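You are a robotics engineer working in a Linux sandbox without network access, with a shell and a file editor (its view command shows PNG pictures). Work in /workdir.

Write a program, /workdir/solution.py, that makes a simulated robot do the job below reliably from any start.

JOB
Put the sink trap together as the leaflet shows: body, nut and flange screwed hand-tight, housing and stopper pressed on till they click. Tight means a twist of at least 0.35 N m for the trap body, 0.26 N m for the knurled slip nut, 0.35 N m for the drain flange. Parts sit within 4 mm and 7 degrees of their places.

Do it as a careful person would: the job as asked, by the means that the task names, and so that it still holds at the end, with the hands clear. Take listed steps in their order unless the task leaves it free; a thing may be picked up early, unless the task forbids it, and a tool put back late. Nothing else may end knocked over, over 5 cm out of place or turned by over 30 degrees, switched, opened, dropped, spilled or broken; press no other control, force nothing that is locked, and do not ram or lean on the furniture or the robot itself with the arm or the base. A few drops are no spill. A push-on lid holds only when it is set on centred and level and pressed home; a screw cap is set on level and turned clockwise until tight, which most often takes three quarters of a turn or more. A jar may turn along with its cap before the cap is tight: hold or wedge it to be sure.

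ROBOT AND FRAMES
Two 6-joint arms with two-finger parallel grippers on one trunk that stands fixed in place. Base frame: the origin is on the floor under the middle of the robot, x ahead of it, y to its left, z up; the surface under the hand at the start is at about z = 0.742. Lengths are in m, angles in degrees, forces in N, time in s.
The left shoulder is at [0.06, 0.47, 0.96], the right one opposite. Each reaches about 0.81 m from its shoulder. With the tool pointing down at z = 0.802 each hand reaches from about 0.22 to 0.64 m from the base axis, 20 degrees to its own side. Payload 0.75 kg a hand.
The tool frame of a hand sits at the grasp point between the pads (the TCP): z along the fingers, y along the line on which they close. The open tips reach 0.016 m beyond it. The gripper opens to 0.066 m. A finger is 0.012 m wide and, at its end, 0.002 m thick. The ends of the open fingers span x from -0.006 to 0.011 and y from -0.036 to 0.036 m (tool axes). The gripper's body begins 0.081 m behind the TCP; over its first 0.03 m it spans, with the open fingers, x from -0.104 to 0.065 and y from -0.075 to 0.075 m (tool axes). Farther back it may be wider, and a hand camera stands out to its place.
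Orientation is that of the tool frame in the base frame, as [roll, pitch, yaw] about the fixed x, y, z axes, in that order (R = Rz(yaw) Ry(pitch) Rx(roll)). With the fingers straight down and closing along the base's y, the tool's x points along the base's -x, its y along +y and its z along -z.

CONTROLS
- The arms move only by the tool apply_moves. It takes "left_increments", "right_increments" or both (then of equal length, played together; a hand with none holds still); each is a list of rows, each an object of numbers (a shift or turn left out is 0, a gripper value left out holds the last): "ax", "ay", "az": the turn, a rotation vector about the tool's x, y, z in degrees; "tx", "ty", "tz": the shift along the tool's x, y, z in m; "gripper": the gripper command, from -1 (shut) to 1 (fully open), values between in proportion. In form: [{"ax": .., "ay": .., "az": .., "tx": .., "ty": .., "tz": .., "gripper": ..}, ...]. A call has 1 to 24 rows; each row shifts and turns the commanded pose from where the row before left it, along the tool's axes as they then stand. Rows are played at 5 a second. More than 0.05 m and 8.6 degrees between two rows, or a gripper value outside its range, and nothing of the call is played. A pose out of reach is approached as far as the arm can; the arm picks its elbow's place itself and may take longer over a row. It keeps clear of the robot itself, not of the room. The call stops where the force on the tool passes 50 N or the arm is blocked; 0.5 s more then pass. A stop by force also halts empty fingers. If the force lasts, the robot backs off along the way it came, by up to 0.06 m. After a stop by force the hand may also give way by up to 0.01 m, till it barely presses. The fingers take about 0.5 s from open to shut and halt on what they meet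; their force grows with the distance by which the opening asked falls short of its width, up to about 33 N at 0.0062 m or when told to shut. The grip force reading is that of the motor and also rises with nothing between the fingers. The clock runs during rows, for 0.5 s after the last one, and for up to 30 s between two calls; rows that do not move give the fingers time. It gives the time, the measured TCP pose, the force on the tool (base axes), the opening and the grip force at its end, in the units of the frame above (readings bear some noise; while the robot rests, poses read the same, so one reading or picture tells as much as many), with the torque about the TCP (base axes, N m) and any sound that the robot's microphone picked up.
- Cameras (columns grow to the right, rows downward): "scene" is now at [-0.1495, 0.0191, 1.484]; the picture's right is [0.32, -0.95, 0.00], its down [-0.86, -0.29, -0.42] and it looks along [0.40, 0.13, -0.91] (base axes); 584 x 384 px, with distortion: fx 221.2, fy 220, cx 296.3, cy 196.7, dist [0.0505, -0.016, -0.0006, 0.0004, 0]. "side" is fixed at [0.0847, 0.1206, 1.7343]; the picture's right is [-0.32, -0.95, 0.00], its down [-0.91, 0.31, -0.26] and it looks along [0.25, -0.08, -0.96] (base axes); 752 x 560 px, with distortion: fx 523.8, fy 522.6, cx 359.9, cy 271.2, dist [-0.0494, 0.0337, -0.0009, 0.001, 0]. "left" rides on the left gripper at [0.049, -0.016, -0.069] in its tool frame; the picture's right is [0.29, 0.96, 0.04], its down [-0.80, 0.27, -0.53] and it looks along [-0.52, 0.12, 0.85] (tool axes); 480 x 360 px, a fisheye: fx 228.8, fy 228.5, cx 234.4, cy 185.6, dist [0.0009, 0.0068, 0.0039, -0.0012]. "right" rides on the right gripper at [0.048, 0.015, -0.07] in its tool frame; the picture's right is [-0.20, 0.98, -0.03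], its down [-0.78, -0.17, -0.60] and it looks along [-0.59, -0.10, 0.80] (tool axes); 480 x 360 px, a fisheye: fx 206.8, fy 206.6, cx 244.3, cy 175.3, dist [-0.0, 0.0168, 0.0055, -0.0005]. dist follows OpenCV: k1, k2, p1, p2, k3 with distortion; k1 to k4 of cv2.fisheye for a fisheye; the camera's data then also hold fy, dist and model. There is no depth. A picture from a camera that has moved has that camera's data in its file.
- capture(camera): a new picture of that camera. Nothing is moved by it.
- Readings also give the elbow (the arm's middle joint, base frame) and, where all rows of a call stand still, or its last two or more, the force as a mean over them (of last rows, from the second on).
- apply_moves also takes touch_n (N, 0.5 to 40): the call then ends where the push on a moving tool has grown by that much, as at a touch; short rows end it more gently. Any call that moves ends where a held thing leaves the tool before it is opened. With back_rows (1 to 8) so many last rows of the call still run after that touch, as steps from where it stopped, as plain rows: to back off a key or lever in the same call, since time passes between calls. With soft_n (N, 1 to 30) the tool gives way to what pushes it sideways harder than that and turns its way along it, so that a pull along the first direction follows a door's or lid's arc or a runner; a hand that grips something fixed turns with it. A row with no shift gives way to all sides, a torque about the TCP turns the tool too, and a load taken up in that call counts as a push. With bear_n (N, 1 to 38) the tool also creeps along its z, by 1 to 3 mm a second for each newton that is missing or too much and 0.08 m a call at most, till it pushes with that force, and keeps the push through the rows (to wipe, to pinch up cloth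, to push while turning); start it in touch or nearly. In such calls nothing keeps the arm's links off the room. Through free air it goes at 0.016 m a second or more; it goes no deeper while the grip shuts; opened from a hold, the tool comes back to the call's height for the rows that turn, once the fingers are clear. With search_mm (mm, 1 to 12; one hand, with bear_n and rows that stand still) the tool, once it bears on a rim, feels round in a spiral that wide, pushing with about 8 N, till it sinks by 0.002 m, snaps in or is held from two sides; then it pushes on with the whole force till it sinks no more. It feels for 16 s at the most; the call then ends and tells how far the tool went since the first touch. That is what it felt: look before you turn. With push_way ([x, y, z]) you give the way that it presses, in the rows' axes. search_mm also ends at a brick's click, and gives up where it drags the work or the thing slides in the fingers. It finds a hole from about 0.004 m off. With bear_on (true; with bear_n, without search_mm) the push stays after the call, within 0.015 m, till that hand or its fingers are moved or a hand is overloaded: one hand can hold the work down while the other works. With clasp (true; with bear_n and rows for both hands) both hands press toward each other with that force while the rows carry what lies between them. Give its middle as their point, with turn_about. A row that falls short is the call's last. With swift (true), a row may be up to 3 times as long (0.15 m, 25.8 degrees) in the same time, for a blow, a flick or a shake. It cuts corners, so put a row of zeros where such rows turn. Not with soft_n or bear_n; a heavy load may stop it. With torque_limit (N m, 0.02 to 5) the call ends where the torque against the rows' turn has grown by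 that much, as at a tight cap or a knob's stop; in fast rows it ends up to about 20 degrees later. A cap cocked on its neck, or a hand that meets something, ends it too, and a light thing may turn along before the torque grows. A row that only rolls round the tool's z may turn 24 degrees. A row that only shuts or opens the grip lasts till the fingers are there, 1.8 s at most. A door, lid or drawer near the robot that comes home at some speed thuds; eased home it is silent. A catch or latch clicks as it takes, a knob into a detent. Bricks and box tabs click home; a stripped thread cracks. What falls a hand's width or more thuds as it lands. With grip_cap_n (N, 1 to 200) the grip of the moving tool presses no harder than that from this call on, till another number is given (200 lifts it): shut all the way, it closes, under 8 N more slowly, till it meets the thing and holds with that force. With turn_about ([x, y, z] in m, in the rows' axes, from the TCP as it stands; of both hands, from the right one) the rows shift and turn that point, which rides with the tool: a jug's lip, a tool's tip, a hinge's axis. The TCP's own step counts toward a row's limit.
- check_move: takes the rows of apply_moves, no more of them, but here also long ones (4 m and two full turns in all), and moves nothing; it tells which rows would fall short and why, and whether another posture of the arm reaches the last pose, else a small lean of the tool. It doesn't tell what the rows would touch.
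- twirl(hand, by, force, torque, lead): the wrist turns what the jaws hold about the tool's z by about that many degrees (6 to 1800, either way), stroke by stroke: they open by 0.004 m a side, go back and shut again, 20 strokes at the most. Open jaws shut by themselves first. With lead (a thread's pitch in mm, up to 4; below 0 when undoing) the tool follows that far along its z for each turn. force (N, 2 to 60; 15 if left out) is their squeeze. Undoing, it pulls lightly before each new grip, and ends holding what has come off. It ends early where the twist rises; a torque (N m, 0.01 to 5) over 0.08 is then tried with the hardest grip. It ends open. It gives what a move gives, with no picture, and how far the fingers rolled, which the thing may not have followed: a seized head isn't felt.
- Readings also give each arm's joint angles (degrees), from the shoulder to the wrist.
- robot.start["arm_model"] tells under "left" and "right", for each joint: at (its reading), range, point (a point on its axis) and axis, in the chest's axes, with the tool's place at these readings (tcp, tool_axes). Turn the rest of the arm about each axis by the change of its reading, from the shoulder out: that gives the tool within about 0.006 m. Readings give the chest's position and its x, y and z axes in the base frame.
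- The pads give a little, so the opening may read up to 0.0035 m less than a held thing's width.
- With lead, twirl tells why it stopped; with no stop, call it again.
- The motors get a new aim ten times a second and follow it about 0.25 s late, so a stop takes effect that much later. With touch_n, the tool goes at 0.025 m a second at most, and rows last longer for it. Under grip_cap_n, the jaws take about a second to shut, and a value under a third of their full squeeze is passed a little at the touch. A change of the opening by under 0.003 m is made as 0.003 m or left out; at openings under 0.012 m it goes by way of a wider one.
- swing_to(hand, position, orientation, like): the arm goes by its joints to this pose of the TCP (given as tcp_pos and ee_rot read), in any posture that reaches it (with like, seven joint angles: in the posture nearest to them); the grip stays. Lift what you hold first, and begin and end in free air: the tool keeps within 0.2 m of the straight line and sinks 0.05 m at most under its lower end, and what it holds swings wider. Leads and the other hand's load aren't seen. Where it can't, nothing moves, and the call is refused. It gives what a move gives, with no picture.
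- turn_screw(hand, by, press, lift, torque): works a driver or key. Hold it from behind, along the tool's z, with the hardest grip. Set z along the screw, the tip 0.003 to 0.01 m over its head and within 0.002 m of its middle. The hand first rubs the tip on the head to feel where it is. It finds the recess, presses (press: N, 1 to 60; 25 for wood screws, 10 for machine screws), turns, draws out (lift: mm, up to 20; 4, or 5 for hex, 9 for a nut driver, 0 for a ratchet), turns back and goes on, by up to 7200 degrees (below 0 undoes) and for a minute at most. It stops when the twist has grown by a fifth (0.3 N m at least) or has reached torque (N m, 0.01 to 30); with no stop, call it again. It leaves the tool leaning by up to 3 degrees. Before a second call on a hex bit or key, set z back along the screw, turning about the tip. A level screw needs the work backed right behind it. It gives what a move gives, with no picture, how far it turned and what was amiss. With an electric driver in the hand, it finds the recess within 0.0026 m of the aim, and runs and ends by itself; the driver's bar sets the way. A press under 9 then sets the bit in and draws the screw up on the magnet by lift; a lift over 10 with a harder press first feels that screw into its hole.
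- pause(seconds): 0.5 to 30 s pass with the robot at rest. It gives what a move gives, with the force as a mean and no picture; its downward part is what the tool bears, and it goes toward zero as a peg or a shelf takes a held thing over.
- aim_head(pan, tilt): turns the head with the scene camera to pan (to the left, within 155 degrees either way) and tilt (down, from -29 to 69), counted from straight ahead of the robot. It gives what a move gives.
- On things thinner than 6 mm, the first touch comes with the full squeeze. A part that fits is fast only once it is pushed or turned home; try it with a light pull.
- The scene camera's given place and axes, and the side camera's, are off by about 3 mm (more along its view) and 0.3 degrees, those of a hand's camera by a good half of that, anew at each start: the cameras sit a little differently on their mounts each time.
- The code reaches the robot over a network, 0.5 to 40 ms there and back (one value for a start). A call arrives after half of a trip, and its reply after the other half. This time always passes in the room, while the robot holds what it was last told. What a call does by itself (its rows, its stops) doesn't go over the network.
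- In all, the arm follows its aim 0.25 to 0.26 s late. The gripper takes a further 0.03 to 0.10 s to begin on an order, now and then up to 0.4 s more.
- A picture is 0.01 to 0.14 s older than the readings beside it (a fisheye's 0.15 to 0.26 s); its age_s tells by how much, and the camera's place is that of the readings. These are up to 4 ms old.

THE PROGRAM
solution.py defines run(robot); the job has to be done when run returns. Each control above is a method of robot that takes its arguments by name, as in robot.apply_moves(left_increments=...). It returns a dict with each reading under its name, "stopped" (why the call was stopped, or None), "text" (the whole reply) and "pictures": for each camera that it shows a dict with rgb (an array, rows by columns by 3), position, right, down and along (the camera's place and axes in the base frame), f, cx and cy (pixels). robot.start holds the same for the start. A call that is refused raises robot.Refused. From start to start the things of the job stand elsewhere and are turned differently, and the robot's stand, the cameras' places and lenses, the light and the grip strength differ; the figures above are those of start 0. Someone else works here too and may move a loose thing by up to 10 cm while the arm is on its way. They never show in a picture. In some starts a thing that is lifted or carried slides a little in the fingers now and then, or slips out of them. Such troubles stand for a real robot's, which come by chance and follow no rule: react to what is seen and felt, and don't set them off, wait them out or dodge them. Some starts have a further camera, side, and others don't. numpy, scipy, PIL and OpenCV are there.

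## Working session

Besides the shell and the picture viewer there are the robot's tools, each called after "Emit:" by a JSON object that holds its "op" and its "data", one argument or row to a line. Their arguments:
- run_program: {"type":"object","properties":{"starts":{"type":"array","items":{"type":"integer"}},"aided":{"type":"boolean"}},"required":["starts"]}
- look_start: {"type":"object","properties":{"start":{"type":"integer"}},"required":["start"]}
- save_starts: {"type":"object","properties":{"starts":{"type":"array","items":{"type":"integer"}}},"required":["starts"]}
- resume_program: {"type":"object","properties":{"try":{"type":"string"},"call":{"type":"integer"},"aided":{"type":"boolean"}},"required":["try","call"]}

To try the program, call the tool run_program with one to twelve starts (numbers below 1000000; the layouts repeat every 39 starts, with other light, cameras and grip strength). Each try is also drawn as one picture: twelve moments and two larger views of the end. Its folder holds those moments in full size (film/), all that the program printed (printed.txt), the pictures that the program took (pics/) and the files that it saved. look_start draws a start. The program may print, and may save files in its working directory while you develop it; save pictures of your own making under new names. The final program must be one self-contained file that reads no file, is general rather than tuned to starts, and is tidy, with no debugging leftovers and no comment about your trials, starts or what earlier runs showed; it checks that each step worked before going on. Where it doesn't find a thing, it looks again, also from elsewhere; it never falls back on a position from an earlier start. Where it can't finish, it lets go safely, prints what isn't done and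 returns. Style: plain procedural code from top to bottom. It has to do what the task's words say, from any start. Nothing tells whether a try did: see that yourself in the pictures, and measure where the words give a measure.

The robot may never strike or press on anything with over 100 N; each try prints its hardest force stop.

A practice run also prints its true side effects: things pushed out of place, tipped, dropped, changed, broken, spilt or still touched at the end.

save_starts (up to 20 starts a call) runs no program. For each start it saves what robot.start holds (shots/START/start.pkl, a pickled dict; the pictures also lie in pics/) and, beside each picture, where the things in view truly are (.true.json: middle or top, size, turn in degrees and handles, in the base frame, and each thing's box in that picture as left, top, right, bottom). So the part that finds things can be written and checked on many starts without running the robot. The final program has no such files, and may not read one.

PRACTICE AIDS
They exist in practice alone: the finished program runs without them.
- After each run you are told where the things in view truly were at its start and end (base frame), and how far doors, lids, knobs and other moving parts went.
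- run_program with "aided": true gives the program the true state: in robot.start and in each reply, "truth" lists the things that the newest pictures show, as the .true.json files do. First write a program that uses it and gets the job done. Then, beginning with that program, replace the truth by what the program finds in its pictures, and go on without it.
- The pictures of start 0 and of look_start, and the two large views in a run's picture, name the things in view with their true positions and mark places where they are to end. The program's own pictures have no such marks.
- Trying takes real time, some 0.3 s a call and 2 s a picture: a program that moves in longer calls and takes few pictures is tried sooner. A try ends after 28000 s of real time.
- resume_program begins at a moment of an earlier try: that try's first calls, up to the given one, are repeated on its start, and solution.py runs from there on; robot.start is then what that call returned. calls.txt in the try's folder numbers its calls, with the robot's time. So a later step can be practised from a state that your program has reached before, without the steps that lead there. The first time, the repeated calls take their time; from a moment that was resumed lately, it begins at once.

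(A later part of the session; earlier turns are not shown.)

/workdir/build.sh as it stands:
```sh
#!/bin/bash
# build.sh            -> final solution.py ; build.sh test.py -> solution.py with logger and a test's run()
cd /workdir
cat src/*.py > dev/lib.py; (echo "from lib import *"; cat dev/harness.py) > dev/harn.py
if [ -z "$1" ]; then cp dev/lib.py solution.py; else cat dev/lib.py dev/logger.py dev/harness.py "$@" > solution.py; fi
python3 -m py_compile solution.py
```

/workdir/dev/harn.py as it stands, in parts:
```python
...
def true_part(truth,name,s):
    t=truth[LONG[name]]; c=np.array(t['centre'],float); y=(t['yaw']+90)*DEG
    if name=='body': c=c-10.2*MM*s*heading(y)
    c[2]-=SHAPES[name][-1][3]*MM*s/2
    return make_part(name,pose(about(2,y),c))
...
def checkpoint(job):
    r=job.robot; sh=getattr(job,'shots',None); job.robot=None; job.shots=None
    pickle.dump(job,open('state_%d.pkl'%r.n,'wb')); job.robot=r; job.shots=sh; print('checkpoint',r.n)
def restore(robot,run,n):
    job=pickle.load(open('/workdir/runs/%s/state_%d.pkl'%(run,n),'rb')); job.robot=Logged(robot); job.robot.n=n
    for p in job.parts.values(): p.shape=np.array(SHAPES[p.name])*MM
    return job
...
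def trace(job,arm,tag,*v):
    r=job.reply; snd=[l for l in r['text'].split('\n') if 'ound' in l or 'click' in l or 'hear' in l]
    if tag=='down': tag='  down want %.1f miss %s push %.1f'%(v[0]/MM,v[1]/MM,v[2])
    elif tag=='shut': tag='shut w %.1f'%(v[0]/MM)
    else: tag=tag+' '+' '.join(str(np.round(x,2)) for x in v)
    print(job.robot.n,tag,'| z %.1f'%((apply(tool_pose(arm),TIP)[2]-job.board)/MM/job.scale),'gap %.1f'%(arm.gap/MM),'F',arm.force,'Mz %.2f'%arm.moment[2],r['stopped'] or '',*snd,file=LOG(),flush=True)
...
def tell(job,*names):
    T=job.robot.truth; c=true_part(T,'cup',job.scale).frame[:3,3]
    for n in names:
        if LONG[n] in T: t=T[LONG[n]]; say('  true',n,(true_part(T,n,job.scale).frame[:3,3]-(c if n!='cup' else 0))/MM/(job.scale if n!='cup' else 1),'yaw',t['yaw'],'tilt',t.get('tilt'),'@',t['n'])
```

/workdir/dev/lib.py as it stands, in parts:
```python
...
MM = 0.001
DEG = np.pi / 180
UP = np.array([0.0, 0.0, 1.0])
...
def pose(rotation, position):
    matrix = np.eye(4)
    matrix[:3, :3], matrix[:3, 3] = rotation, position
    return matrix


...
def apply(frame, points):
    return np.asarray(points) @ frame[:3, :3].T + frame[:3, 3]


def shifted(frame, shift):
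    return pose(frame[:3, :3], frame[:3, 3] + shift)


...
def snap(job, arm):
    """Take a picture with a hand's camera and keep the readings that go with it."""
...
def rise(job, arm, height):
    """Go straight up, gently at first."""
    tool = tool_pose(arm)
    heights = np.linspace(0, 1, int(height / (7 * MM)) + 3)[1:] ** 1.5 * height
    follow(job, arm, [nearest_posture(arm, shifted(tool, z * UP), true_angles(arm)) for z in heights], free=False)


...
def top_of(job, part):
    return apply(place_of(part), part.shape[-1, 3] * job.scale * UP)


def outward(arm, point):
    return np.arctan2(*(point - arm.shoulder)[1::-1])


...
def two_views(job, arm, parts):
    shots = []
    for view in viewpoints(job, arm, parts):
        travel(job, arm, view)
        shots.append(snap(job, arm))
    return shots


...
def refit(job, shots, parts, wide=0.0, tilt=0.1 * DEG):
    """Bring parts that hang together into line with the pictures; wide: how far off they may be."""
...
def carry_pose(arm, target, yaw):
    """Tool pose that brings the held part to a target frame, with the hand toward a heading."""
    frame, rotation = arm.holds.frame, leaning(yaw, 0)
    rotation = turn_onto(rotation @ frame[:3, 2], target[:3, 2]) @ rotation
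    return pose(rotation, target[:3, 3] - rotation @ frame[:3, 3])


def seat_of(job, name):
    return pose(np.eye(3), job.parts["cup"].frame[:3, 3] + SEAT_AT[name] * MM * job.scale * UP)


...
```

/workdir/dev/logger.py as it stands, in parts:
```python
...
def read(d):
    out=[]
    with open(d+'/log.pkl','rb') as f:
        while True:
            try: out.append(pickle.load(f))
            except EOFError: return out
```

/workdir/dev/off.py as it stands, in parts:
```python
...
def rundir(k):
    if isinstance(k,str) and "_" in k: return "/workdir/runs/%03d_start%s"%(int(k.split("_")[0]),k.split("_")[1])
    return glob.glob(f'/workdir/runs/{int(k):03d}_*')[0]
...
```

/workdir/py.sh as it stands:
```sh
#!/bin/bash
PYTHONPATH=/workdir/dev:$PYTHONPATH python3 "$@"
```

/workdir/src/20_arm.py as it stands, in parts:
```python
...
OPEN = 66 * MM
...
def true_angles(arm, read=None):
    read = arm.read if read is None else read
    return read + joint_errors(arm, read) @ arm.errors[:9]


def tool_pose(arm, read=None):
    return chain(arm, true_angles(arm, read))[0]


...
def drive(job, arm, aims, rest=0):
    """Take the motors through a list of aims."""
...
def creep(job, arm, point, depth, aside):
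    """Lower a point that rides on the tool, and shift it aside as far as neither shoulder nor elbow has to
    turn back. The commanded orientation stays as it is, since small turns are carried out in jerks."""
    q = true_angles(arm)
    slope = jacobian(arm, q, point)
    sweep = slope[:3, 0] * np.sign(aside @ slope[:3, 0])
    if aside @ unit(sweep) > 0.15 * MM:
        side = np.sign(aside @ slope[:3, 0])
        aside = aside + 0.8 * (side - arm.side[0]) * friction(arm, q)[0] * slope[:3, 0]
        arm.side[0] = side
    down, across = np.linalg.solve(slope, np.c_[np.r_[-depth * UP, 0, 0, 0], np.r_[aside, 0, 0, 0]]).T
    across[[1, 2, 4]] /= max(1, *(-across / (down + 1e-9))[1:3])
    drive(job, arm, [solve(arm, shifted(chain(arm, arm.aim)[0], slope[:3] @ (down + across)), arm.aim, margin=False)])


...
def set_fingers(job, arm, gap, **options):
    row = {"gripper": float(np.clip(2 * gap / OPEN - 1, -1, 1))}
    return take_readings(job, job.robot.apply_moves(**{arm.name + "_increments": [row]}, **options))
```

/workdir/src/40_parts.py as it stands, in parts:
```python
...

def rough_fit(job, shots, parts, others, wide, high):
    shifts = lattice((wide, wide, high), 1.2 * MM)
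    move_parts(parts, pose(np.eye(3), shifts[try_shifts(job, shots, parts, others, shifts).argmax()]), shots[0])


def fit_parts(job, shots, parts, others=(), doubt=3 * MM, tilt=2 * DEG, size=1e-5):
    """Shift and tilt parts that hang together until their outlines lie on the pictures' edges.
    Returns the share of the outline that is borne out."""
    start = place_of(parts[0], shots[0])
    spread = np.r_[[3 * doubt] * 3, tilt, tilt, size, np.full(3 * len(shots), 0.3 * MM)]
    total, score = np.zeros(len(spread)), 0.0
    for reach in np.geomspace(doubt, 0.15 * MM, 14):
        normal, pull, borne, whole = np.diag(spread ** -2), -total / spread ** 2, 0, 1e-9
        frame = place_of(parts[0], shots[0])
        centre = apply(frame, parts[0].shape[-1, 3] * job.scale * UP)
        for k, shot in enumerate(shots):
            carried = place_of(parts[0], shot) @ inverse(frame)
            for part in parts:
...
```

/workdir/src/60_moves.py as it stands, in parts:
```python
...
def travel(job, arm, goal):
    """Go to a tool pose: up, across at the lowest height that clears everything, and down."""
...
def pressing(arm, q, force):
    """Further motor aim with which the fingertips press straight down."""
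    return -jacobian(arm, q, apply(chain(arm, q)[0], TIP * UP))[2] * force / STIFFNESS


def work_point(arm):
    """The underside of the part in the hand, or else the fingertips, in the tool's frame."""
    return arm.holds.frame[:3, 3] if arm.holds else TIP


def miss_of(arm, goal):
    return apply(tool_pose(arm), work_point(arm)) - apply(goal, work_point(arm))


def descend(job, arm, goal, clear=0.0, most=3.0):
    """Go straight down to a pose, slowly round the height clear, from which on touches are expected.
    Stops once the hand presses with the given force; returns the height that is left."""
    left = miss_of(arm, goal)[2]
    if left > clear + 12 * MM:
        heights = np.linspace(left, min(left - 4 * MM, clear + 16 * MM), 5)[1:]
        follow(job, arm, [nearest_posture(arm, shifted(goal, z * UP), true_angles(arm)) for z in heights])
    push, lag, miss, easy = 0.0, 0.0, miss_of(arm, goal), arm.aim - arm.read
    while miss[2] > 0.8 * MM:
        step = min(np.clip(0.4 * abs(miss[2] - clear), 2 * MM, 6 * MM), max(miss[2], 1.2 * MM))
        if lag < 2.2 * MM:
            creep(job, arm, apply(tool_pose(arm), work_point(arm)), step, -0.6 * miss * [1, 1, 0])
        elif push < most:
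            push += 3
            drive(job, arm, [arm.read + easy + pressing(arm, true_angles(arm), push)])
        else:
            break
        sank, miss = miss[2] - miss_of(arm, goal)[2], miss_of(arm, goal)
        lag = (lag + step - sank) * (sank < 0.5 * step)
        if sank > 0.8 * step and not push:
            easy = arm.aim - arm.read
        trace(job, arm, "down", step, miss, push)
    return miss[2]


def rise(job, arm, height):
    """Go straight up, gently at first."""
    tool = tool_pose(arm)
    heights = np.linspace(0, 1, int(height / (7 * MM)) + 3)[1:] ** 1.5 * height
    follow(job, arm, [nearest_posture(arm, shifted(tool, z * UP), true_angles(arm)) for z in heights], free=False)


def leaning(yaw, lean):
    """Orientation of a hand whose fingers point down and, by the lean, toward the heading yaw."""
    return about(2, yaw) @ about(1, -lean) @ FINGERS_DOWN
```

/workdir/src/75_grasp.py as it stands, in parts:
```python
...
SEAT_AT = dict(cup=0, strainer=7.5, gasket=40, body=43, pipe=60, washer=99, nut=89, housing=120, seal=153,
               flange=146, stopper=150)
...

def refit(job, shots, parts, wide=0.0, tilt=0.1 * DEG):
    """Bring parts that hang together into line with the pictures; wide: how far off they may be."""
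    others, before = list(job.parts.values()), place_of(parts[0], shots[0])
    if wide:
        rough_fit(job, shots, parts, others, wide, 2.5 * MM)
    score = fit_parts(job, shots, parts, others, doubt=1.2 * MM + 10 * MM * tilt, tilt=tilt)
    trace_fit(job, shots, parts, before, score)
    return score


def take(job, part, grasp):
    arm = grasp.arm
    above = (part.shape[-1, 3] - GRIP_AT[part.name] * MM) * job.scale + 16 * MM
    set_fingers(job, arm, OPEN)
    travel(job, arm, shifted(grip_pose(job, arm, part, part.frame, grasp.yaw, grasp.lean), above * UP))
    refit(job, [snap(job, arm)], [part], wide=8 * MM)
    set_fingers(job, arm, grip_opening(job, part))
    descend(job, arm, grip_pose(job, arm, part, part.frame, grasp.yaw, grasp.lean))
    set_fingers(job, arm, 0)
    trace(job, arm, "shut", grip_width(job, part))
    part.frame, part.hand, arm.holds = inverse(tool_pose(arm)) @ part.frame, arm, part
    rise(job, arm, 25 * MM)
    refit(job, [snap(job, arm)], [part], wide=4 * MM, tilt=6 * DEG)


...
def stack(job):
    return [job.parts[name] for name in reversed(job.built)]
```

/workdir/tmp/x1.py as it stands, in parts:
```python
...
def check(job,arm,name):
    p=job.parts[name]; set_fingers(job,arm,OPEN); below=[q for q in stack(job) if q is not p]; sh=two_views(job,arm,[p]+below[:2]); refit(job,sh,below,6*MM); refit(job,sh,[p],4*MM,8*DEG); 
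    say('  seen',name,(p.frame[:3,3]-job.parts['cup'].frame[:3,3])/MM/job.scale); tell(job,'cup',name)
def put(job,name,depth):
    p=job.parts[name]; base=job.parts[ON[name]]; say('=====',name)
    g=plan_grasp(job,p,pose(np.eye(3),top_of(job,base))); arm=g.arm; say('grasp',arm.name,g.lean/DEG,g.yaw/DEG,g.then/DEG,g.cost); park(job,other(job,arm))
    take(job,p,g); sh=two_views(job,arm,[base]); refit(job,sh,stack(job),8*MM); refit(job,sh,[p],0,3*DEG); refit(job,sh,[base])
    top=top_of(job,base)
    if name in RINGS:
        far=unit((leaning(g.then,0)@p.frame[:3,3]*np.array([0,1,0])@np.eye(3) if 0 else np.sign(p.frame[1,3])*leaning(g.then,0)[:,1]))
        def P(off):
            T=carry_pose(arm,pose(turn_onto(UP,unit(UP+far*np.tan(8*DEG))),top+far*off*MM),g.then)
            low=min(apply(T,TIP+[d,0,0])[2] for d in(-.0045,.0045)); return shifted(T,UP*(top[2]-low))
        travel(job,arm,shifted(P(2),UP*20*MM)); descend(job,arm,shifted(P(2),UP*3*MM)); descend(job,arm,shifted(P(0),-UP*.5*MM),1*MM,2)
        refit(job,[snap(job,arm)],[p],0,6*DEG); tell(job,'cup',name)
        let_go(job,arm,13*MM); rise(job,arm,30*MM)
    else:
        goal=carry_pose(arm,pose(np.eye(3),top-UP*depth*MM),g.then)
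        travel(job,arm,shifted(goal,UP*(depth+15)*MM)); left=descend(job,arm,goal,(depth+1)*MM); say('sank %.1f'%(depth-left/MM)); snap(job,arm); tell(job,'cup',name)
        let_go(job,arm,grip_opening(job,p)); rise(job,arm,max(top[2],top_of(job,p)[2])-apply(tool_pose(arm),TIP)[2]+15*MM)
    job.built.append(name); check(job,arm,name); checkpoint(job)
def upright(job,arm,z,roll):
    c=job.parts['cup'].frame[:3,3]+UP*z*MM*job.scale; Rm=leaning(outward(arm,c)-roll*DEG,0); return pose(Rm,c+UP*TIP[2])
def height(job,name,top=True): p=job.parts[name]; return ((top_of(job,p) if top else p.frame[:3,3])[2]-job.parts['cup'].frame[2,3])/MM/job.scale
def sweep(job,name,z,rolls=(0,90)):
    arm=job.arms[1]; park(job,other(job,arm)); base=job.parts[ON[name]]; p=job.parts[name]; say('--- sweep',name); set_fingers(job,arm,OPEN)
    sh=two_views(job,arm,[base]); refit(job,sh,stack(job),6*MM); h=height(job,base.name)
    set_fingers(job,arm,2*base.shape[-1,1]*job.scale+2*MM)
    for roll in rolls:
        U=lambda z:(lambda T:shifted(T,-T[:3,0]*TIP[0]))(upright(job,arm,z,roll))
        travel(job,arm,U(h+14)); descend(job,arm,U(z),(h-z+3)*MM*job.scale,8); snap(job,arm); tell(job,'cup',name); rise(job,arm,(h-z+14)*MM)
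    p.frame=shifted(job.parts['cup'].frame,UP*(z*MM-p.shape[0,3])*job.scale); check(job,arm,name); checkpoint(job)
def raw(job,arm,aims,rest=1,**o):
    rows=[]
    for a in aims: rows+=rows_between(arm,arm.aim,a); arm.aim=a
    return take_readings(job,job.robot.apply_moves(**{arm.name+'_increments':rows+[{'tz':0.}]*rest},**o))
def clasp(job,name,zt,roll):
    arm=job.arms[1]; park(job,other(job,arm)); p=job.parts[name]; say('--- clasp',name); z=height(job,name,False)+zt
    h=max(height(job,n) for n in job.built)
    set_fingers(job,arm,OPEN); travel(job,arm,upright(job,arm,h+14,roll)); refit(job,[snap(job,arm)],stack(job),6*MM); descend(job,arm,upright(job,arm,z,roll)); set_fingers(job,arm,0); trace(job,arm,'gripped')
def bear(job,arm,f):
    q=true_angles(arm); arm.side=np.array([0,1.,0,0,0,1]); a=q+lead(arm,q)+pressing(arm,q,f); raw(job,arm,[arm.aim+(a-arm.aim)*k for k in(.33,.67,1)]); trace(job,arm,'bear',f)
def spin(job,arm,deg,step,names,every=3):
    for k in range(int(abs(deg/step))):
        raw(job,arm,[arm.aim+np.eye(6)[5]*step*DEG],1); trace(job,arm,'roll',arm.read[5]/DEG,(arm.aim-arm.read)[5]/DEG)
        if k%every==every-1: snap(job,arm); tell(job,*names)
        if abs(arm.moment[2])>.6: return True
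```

```bash
cd /workdir && python3 - <<'EOF'
s=open('src/20_arm.py').read()
s=s.replace("    across[[1, 2, 4]] /= max(1, *(-across / (down + 1e-9))[1:3])\n","    across[[1, 2, 4]] /= max(1, *(-across * arm.side / np.maximum(down * arm.side, 1e-9))[1:3])\n")
open('src/20_arm.py','w').write(s)
s=open('src/60_moves.py').read()
a=s.index('    push, lag, miss, easy');b=s.index('def rise')
s=s[:a]+'''    push, lag, miss, easy = 0.0, 0.0, miss_of(arm, goal), arm.aim - arm.read
    while miss[2] > 0.8 * MM:
        step = min(np.clip(0.4 * abs(miss[2] - clear), 2 * MM, 6 * MM), max(miss[2], 1.2 * MM))
        if lag < (2.5 if miss[2] < clear else 7) * MM:
            creep(job, arm, apply(tool_pose(arm), work_point(arm)), step, -0.6 * miss * [1, 1, 0])
        elif push < most:
            push += 3
            drive(job, arm, [arm.read + easy + pressing(arm, true_angles(arm), push)])
        else:
            break
        sank, miss = miss[2] - miss_of(arm, goal)[2], miss_of(arm, goal)
        lag = (lag + step - sank) * (sank < 0.5 * step)
        if sank > 0.8 * step and not push:
            easy = arm.aim - arm.read
        trace(job, arm, "down", step, miss, push)
    return miss[2]


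'''+s[b:]
open('src/60_moves.py','w').write(s)
s=open('tmp/x1.py').read()
s=s.replace("Rm=leaning(outward(arm,c)-roll*DEG,0)","Rm=leaning(outward(arm,c)-roll*DEG-arm.errors[5],0)")
s=s.replace("""        travel(job,arm,shifted(goal,UP*(depth+15)*MM)); left""","""        travel(job,arm,shifted(goal,UP*(depth+22)*MM)); refit(job,[snap(job,arm)],[p],2*MM,2*DEG); goal=carry_pose(arm,pose(np.eye(3),top-UP*depth*MM),g.then); left""")
s=s.replace("descend(job,arm,shifted(P(2),UP*3*MM)); descend(job,arm,shifted(P(0),-UP*.5*MM),1*MM,2)","descend(job,arm,shifted(P(.5),-UP*.5*MM),2*MM,0)").replace("shifted(P(2),UP*20*MM)","shifted(P(.5),UP*24*MM)")
s=s.replace("if abs(arm.moment[2])>.6: return True","if abs(arm.moment[2])>.6: return True\n        if arm.read[5]/DEG+step>176: return")
open('tmp/x1.py','w').write(s)
EOF
cat > tmp/e13.py <<'EOF'
def run(robot):
    job=restore(robot,'020_start2',279); L,R=job.arms; raw(job,R,[]); snap(job,R); tell(job,'cup','body','gasket')
    for n in ('strainer','gasket'): job.parts[n].frame=seat_of(job,n)
    for k in range(4):
        clasp(job,'body',45.5,-165); bear(job,R,(15,15,25,30)[k]); t=spin(job,R,330,30,['cup','body']); bear(job,R,0); set_fingers(job,R,OPEN); snap(job,R); tell(job,'cup','body'); checkpoint(job)
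        if t: break
EOF
./build.sh tmp/x1.py tmp/e13.py
```

```text
(no output)
```

Emit:
{"op": "resume_program", "data": {
  "try": "020_start2",
  "call": 279,
  "aided": true
}}

```text
start 2: the program ran to its end; ended at 486 s after 116 calls; force stops 0; side effects: none; picture: runs/025_start2/film.png
truly, at the start (base frame, m): trap cup middle [0.419, -0.024, 0.779], turned -100.0 degrees; hair strainer middle [0.484, -0.032, 0.781], turned 93.0 degrees; black gasket middle [0.4, 0.291, 0.76], turned -69.0 degrees; inlet pipe middle [0.552, 0.211, 0.791], turned -22.0 degrees; blue slip washer middle [0.393, 0.201, 0.762], turned 109.0 degrees; red basin seal middle [0.385, 0.122, 0.762], turned -94.0 degrees; trap body middle [0.345, -0.085, 0.781], turned -104.0 degrees; knurled slip nut middle [0.561, 0.022, 0.761], turned 38.0 degrees; brass drain housing middle [0.553, -0.133, 0.772], turned 160.0 degrees; drain flange middle [0.487, -0.179, 0.762], turned -21.0 degrees; pop-up stopper middle [0.271, -0.243, 0.76], turned -157.0 degrees; plumbing board middle [0.442, -0.003, 0.752], turned -94.0 degrees; sink trap leaflet middle [0.754, -0.028, 0.878], turned -91.0 degrees
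truly, at the end (base frame, m): trap cup middle [0.42, -0.127, 0.779], turned 179.0 degrees; hair strainer middle [0.42, -0.128, 0.789], turned 73.0 degrees; black gasket middle [0.42, -0.127, 0.795], turned 17.0 degrees; inlet pipe middle [0.552, 0.211, 0.791], turned -22.0 degrees; blue slip washer middle [0.392, 0.201, 0.762], turned 109.0 degrees; red basin seal middle [0.385, 0.121, 0.762], turned -94.0 degrees; trap body middle [0.43, -0.124, 0.826], turned -76.0 degrees; knurled slip nut middle [0.56, 0.022, 0.761], turned 38.0 degrees; brass drain housing middle [0.553, -0.133, 0.772], turned 160.0 degrees; drain flange middle [0.487, -0.179, 0.762], turned -21.0 degrees; pop-up stopper middle [0.271, -0.243, 0.76], turned -157.0 degrees; plumbing board middle [0.441, -0.003, 0.752], turned -94.0 degrees; sink trap leaflet middle [0.754, -0.028, 0.878], turned -91.0 degrees
checkpoint 310
checkpoint 342
checkpoint 373
checkpoint 395
```

```bash
cd /workdir; grep -v ' down ' runs/025_start2/trace.txt | cut -c1-150
```

```text
  true cup [ 421.00 -124.00  751.57] yaw -162.0 tilt 0 @ 281
  true body [-0.21 -0.51 49.19] yaw -59.0 tilt 0 @ 281
  true gasket [ 0.00 -0.95 39.67] yaw 37.0 tilt 0 @ 281
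--- clasp body
285 fit body x4  score 0.29 moved [-1.98 -0.94 -3.81] tilt [ 0.03  0.39] z 45.2
292 gripped  | z 91.4 gap 50.7 F [ 0.10 -0.33  8.82] Mz -0.01 
293 bear 15 | z 91.3 gap 50.6 F [-1.40 -1.40 22.40] Mz 0.00 
294 roll -135.28 0.35 | z 91.2 gap 50.6 F [-2.20 -1.50 21.80] Mz 0.00 
295 roll -105.48 0.55 | z 91.1 gap 50.6 F [  1.40   1.50  20.90] Mz 0.03 
296 roll -75.65 0.72 | z 91.0 gap 50.6 F [  0.90   0.50  21.50] Mz 0.02 
  true cup [ 421.00 -125.00  751.57] yaw -162.0 tilt 0 @ 297
  true body [-0.67  0.12 48.24] yaw -148.0 tilt 0 @ 297
298 roll -45.49 0.56 | z 90.9 gap 50.6 F [ 0.90 -0.20 21.60] Mz 0.02 
299 roll -15.39 0.46 | z 90.7 gap 50.4 F [  1.10   1.20  20.20] Mz 0.03 
300 roll 14.52 0.55 | z 90.7 gap 50.4 F [  2.60   1.80  20.30] Mz 0.01 
  true cup [ 420.00 -125.00  751.57] yaw -163.0 tilt 0 @ 301
  true body [ 0.21 -0.43 47.29] yaw 121.0 tilt 0 @ 301
302 roll 44.3 0.77 | z 90.5 gap 50.3 F [ 0.00 -1.30 22.10] Mz 0.05 
303 roll 74.61 0.46 | z 90.2 gap 50.3 F [  0.80   0.00  21.30] Mz 0.01 
304 roll 104.75 0.32 | z 90.0 gap 50.3 F [-0.50 -2.60 22.90] Mz 0.00 
  true cup [ 420.00 -125.00  751.57] yaw -163.0 tilt 0 @ 305
  true body [ 0.51 -0.21 47.29] yaw 31.0 tilt 0 @ 305
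306 roll 134.71 0.36 | z 89.7 gap 50.2 F [ 1.60 -0.10 25.20] Mz 0.01 
307 roll 164.23 0.84 | z 89.6 gap 50.2 F [ 0.30 -0.30 24.10] Mz 0.04 
308 bear 0 | z 90.1 gap 40.6 F [ 1.80  2.60  0.30] Mz -0.01 stopped in row 4 (right hand): the held thing left the tool; the commanded pose is now the
  true cup [ 421.00 -125.00  751.57] yaw -162.0 tilt 0 @ 310
  true body [-0.05  0.47 47.29] yaw -28.0 tilt 0 @ 310
--- clasp body
316 fit body x4  score 0.32 moved [ 0.14 -0.71 -2.93] tilt [ 0.05  0.40] z 42.4
324 gripped  | z 90.5 gap 39.6 F [ 0.59 -0.43  8.76] Mz 0.03 
325 bear 15 | z 90.2 gap 39.6 F [-1.10 -0.30 22.10] Mz -0.03 
326 roll -135.29 0.45 | z 90.0 gap 39.6 F [-1.80 -1.10 21.30] Mz 0.01 
327 roll -105.37 0.53 | z 90.1 gap 39.6 F [-1.20 -0.40 21.90] Mz 0.04 
328 roll -75.56 0.72 | z 90.0 gap 39.6 F [  2.10   1.40  20.70] Mz 0.02 
  true cup [ 422.00 -125.00  751.57] yaw -161.0 tilt 1 @ 329
  true body [-0.04 -1.08 47.29] yaw -111.0 tilt 1 @ 329
330 roll -45.17 0.33 | z 89.9 gap 39.6 F [ 1.60 -0.40 22.00] Mz 0.03 
331 roll -15.5 0.65 | z 89.7 gap 39.6 F [  0.90   1.00  20.10] Mz 0.04 
332 roll 14.74 0.41 | z 89.5 gap 39.6 F [ 1.40 -0.90 18.70] Mz 0.03 
  true cup [ 422.00 -126.00  751.57] yaw -163.0 tilt 1 @ 333
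  true body [-0.92 -0.02 46.34] yaw 158.0 tilt 1 @ 333
334 roll 44.93 0.22 | z 89.2 gap 39.6 F [ 0.80 -0.50 21.50] Mz -0.03 
335 roll 74.63 0.53 | z 89.0 gap 39.6 F [  2.60   1.50  25.20] Mz 0.04 
336 roll 104.55 0.61 | z 88.9 gap 39.6 F [ 1.10 -0.50 22.30] Mz 0.06 
  true cup [ 422.00 -126.00  751.57] yaw -163.0 tilt 1 @ 337
  true body [-0.97 -0.03 45.39] yaw 68.0 tilt 1 @ 337
338 roll 134.45 0.71 | z 88.4 gap 39.6 F [  1.50   0.90  22.30] Mz 0.01 
339 roll 164.71 0.45 | z 88.2 gap 39.6 F [ 1.20 -0.80 19.90] Mz 0.05 
340 bear 0 | z 88.2 gap 39.6 F [-1.50 -2.30  3.50] Mz 0.03 
  true cup [ 422.00 -126.00  751.57] yaw -163.0 tilt 0 @ 342
  true body [  0.47   0.33  45.39] yaw 8.0 tilt 0 @ 342
--- clasp body
348 fit body x4  score 0.29 moved [ 2.60 -0.10  1.18] tilt [ 0.05  0.40] z 43.5
355 gripped  | z 88.7 gap 39.5 F [-1.21 -0.50  2.65] Mz 0.00 
356 bear 25 | z 88.5 gap 39.5 F [  2.20   2.70  31.10] Mz -0.03 
357 roll -135.5 0.5 | z 87.9 gap 39.5 F [  0.50   1.70  32.70] Mz -0.02 
358 roll -105.74 0.75 | z 87.8 gap 39.5 F [-2.60 -0.60 34.20] Mz 0.03 
359 roll -75.47 0.47 | z 87.7 gap 39.5 F [-2.20 -2.20 31.90] Mz 0.01 
  true cup [ 422.00 -126.00  751.57] yaw -164.0 tilt 0 @ 360
  true body [  0.33   0.48  44.45] yaw -82.0 tilt 0 @ 360
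361 roll -45.61 0.61 | z 87.4 gap 39.5 F [  0.20   0.80  38.70] Mz 0.01 
362 roll -15.57 0.57 | z 87.4 gap 39.5 F [-1.30 -1.40 31.80] Mz 0.04 
363 roll 14.51 0.49 | z 87.3 gap 39.5 F [-0.70 -0.70 31.80] Mz -0.02 
  true cup [ 422.00 -126.00  751.57] yaw -164.0 tilt 0 @ 364
  true body [ 0.48 -0.33 44.45] yaw -172.0 tilt 0 @ 364
365 roll 44.24 0.76 | z 87.2 gap 39.5 F [-0.80  0.00 31.10] Mz 0.02 
366 roll 74.59 0.41 | z 87.0 gap 39.5 F [  0.60   1.20  31.00] Mz 0.01 
367 roll 104.25 0.75 | z 86.8 gap 39.5 F [-0.70 -0.90 30.70] Mz 0.02 
  true cup [ 422.00 -126.00  751.57] yaw -164.0 tilt 0 @ 368
  true body [-0.35 -0.30 43.50] yaw 99.0 tilt 0 @ 368
369 roll 134.29 0.71 | z 86.6 gap 39.5 F [ 0.50 -0.50 30.30] Mz 0.04 
370 roll 164.34 0.66 | z 86.5 gap 39.5 F [-0.10 -0.70 30.50] Mz -0.01 
371 bear 0 | z 86.5 gap 39.5 F [-4.00 -2.40  6.70] Mz 0.00 
  true cup [ 422.00 -126.00  751.57] yaw -164.0 tilt 0 @ 373
  true body [-0.22 -0.34 43.50] yaw 39.0 tilt 0 @ 373
--- clasp body
379 fit body x4  score 0.27 moved [-1.06 -1.15 -2.93] tilt [ 0.04  0.41] z 40.7
386 gripped  | z 86.9 gap 39.5 F [-0.01 -1.03  6.81] Mz 0.03 
387 bear 30 | z 86.5 gap 39.6 F [  2.80   1.90  42.70] Mz -0.04 
388 roll -135.79 1.01 | z 86.3 gap 39.5 F [  2.50   2.80  42.40] Mz -0.02 
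389 roll -105.69 0.91 | z 86.2 gap 39.5 F [  1.50   2.10  36.20] Mz -0.02 
390 roll -75.88 1.1 | z 86.0 gap 39.5 F [  3.30   3.20  38.20] Mz 0.04 
  true cup [ 422.00 -126.00  751.57] yaw -165.0 tilt 0 @ 391
  true body [-0.34 -0.73 42.55] yaw -51.0 tilt 0 @ 391
392 roll -50.16 5.38 | z 85.8 gap 39.5 F [-0.70 -1.20 44.20] Mz 0.71 
393 bear 0 | z 86.1 gap 39.5 F [-4.00 -2.60  0.80] Mz 0.01 
  true cup [ 420.00 -127.00  751.57] yaw 179.0 tilt 0 @ 395
  true body [-0.42  0.38 42.55] yaw -76.0 tilt 0 @ 395
```

```bash
cd /workdir && cat > tmp/p2.py <<'EOF'
from off import *
for n,name,k,r in read(rundir(sys.argv[1])):
    if str(n) in sys.argv[2:] and 'text' in r: print(n,r['text'],'\n',r['stopped'],[k for k in r if 'left' not in k and 'right' not in k])
EOF
./py.sh tmp/p2.py 25_2 308 392 | grep -v '^left' | cut -c1-400
python3 - <<'EOF'
s=open('src/40_parts.py').read()
s=s.replace("doubt=3 * MM, tilt=2 * DEG, size=1e-5):","doubt=3 * MM, tilt=2 * DEG, size=1e-5, lift=9 * MM):")
s=s.replace("spread = np.r_[[3 * doubt] * 3, tilt","spread = np.r_[3 * doubt, 3 * doubt, lift, tilt")
open('src/40_parts.py','w').write(s)
s=open('src/75_grasp.py').read()
s=s.replace("def refit(job, shots, parts, wide=0.0, tilt=0.1 * DEG):","def refit(job, shots, parts, wide=0.0, tilt=0.01 * DEG, high=0.2 * MM):")
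s=s.replace("wide, 2.5 * MM)","wide, high)").replace("10 * MM * tilt, tilt=tilt)","10 * MM * tilt, tilt=tilt, lift=high)").replace("wide=4 * MM, tilt=6 * DEG)","wide=4 * MM, tilt=6 * DEG, high=2.5 * MM)")
open('src/75_grasp.py','w').write(s)
s=open('tmp/x1.py').read()
s=s.replace("refit(job,sh,[p],4*MM,8*DEG)","refit(job,sh,[p],2.5*MM,3*DEG,10*MM)").replace("refit(job,sh,[p],0,3*DEG)","refit(job,sh,[p],2*MM,3*DEG,5*MM)").replace("[p],2*MM,2*DEG)","[p],2*MM,2*DEG,5*MM)").replace("[p],0,6*DEG)","[p],0,6*DEG,3*MM)")
s=s.replace("below=[q for q in stack(job) if q is not p]; sh=two_views(job,arm,[p]+below[:2])","below=[q for q in stack(job) if q is not p]; sh=two_views(job,arm,sorted(stack(job),key=lambda q:-top_of(job,q)[2]))")
open('tmp/x1.py','w').write(s)
EOF
cat > tmp/e13.py <<'EOF'
def fix(job,name,z=None):
    SEAT_AT[name]=height(job,name,False) if z is None else z; job.parts[name].frame=seat_of(job,name)
def run(robot):
    job=restore(robot,'025_start2',395); L,R=job.arms; raw(job,R,[]); snap(job,R); tell(job,'cup','body','gasket')
    job.parts['cup'].frame=pose(np.eye(3),np.r_[true_part(job.robot.truth,'cup',job.scale).frame[:2,3]+job.off[:2],job.board])
    for n in ('strainer','gasket','body'): job.parts[n].frame=seat_of(job,n)
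    rise(job,R,.04)
    put(job,'pipe',50); fix(job,'pipe')
    put(job,'washer',0); sweep(job,'washer',103); fix(job,'washer')
    put(job,'nut',55)
EOF
./build.sh tmp/x1.py tmp/e13.py
```

```text
308 t: 360.2
right_tcp_pos: [0.4214, -0.1249, 0.8636]
right_ee_rot: [178.1, 1.4, 61.0]
right_wrist_force: [1.8, 2.6, 0.3]
right_moment: [0.02, 0.22, -0.01]
right_finger_gap: 0.0406
right_gripper_force: 31.1
right_joint angles: [44.5, 35.3, 0.0, 75.5, -2.3, 69.9, 164.3]
right_elbow: [0.2179, -0.3138, 1.17]
right joints allow a turn about the tool's z of: [10.0, -340.0]
chest position: [0.0002, 0.0001, 0.96]
chest axes: [[1.0, 0.0, 0.0], [0.0, 1.0, 0.0], [0.0, 0.0, 1.0]]
head pan, tilt: [-7.8, 47.4]
stopped in row 4 (right hand): the held thing left the tool; the commanded pose is now the measured one 
 stopped in row 4 (right hand): the held thing left the tool; the commanded pose is now the measured one ['stopped', 'text', 't', 'chest position', 'chest axes', 'head pan, tilt', 'truth', 'pictures']
392 t: 483.8
right_tcp_pos: [0.4208, -0.1255, 0.8591]
right_ee_rot: [-179.4, -2.3, -84.5]
right_wrist_force: [-0.7, -1.2, 44.2]
right_moment: [0.31, -0.08, 0.71]
right_finger_gap: 0.0395
right_gripper_force: 30.6
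right_joint angles: [44.5, 35.7, 0.0, 75.9, -2.4, 69.4, -50.2]
right_elbow: [0.219, -0.3129, 1.169]
right joints allow a turn about the tool's z of: [220.0, -130.0]
chest position: [-0.0003, 0.0003, 0.96]
chest axes: [[1.0, 0.0, 0.0006], [0.0, 1.0, -0.0002], [-0.0006, 0.0002, 1.0]]
head pan, tilt: [-7.8, 47.4] 
 None ['stopped', 'text', 't', 'chest position', 'chest axes', 'head pan, tilt', 'truth', 'pictures']
```

Emit:
{"op": "resume_program", "data": {
  "try": "025_start2",
  "call": 395,
  "aided": true
}}

```text
start 2: the program ran to its end; ended at 718 s after 192 calls; force stops 0; side effects: none; picture: runs/026_start2/film.png
truly, at the start (base frame, m): trap cup middle [0.419, -0.024, 0.779], turned -100.0 degrees; hair strainer middle [0.484, -0.032, 0.781], turned 93.0 degrees; black gasket middle [0.4, 0.291, 0.76], turned -69.0 degrees; inlet pipe middle [0.552, 0.211, 0.791], turned -22.0 degrees; blue slip washer middle [0.393, 0.201, 0.762], turned 109.0 degrees; red basin seal middle [0.385, 0.122, 0.762], turned -94.0 degrees; trap body middle [0.345, -0.085, 0.781], turned -104.0 degrees; knurled slip nut middle [0.561, 0.022, 0.761], turned 38.0 degrees; brass drain housing middle [0.553, -0.133, 0.772], turned 160.0 degrees; drain flange middle [0.487, -0.179, 0.762], turned -21.0 degrees; pop-up stopper middle [0.271, -0.243, 0.76], turned -157.0 degrees; plumbing board middle [0.442, -0.003, 0.752], turned -94.0 degrees; sink trap leaflet middle [0.754, -0.028, 0.878], turned -91.0 degrees
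truly, at the end (base frame, m): trap cup middle [0.419, -0.129, 0.779], turned 178.0 degrees; hair strainer middle [0.42, -0.128, 0.789], turned 72.0 degrees; black gasket middle [0.419, -0.128, 0.795], turned 16.0 degrees; inlet pipe middle [0.419, -0.129, 0.862], turned 15.0 degrees; blue slip washer middle [0.419, -0.129, 0.859], turned -48.0 degrees; red basin seal middle [0.385, 0.121, 0.762], turned -94.0 degrees; trap body middle [0.429, -0.126, 0.826], turned -76.0 degrees; knurled slip nut middle [0.419, -0.129, 0.863], turned -53.0 degrees; brass drain housing middle [0.553, -0.133, 0.772], turned 160.0 degrees; drain flange middle [0.487, -0.179, 0.762], turned -21.0 degrees; pop-up stopper middle [0.271, -0.243, 0.76], turned -157.0 degrees; plumbing board middle [0.442, -0.003, 0.752], turned -94.0 degrees; sink trap leaflet middle [0.754, -0.028, 0.878], turned -91.0 degrees
checkpoint 442
checkpoint 479
checkpoint 538
checkpoint 587
```

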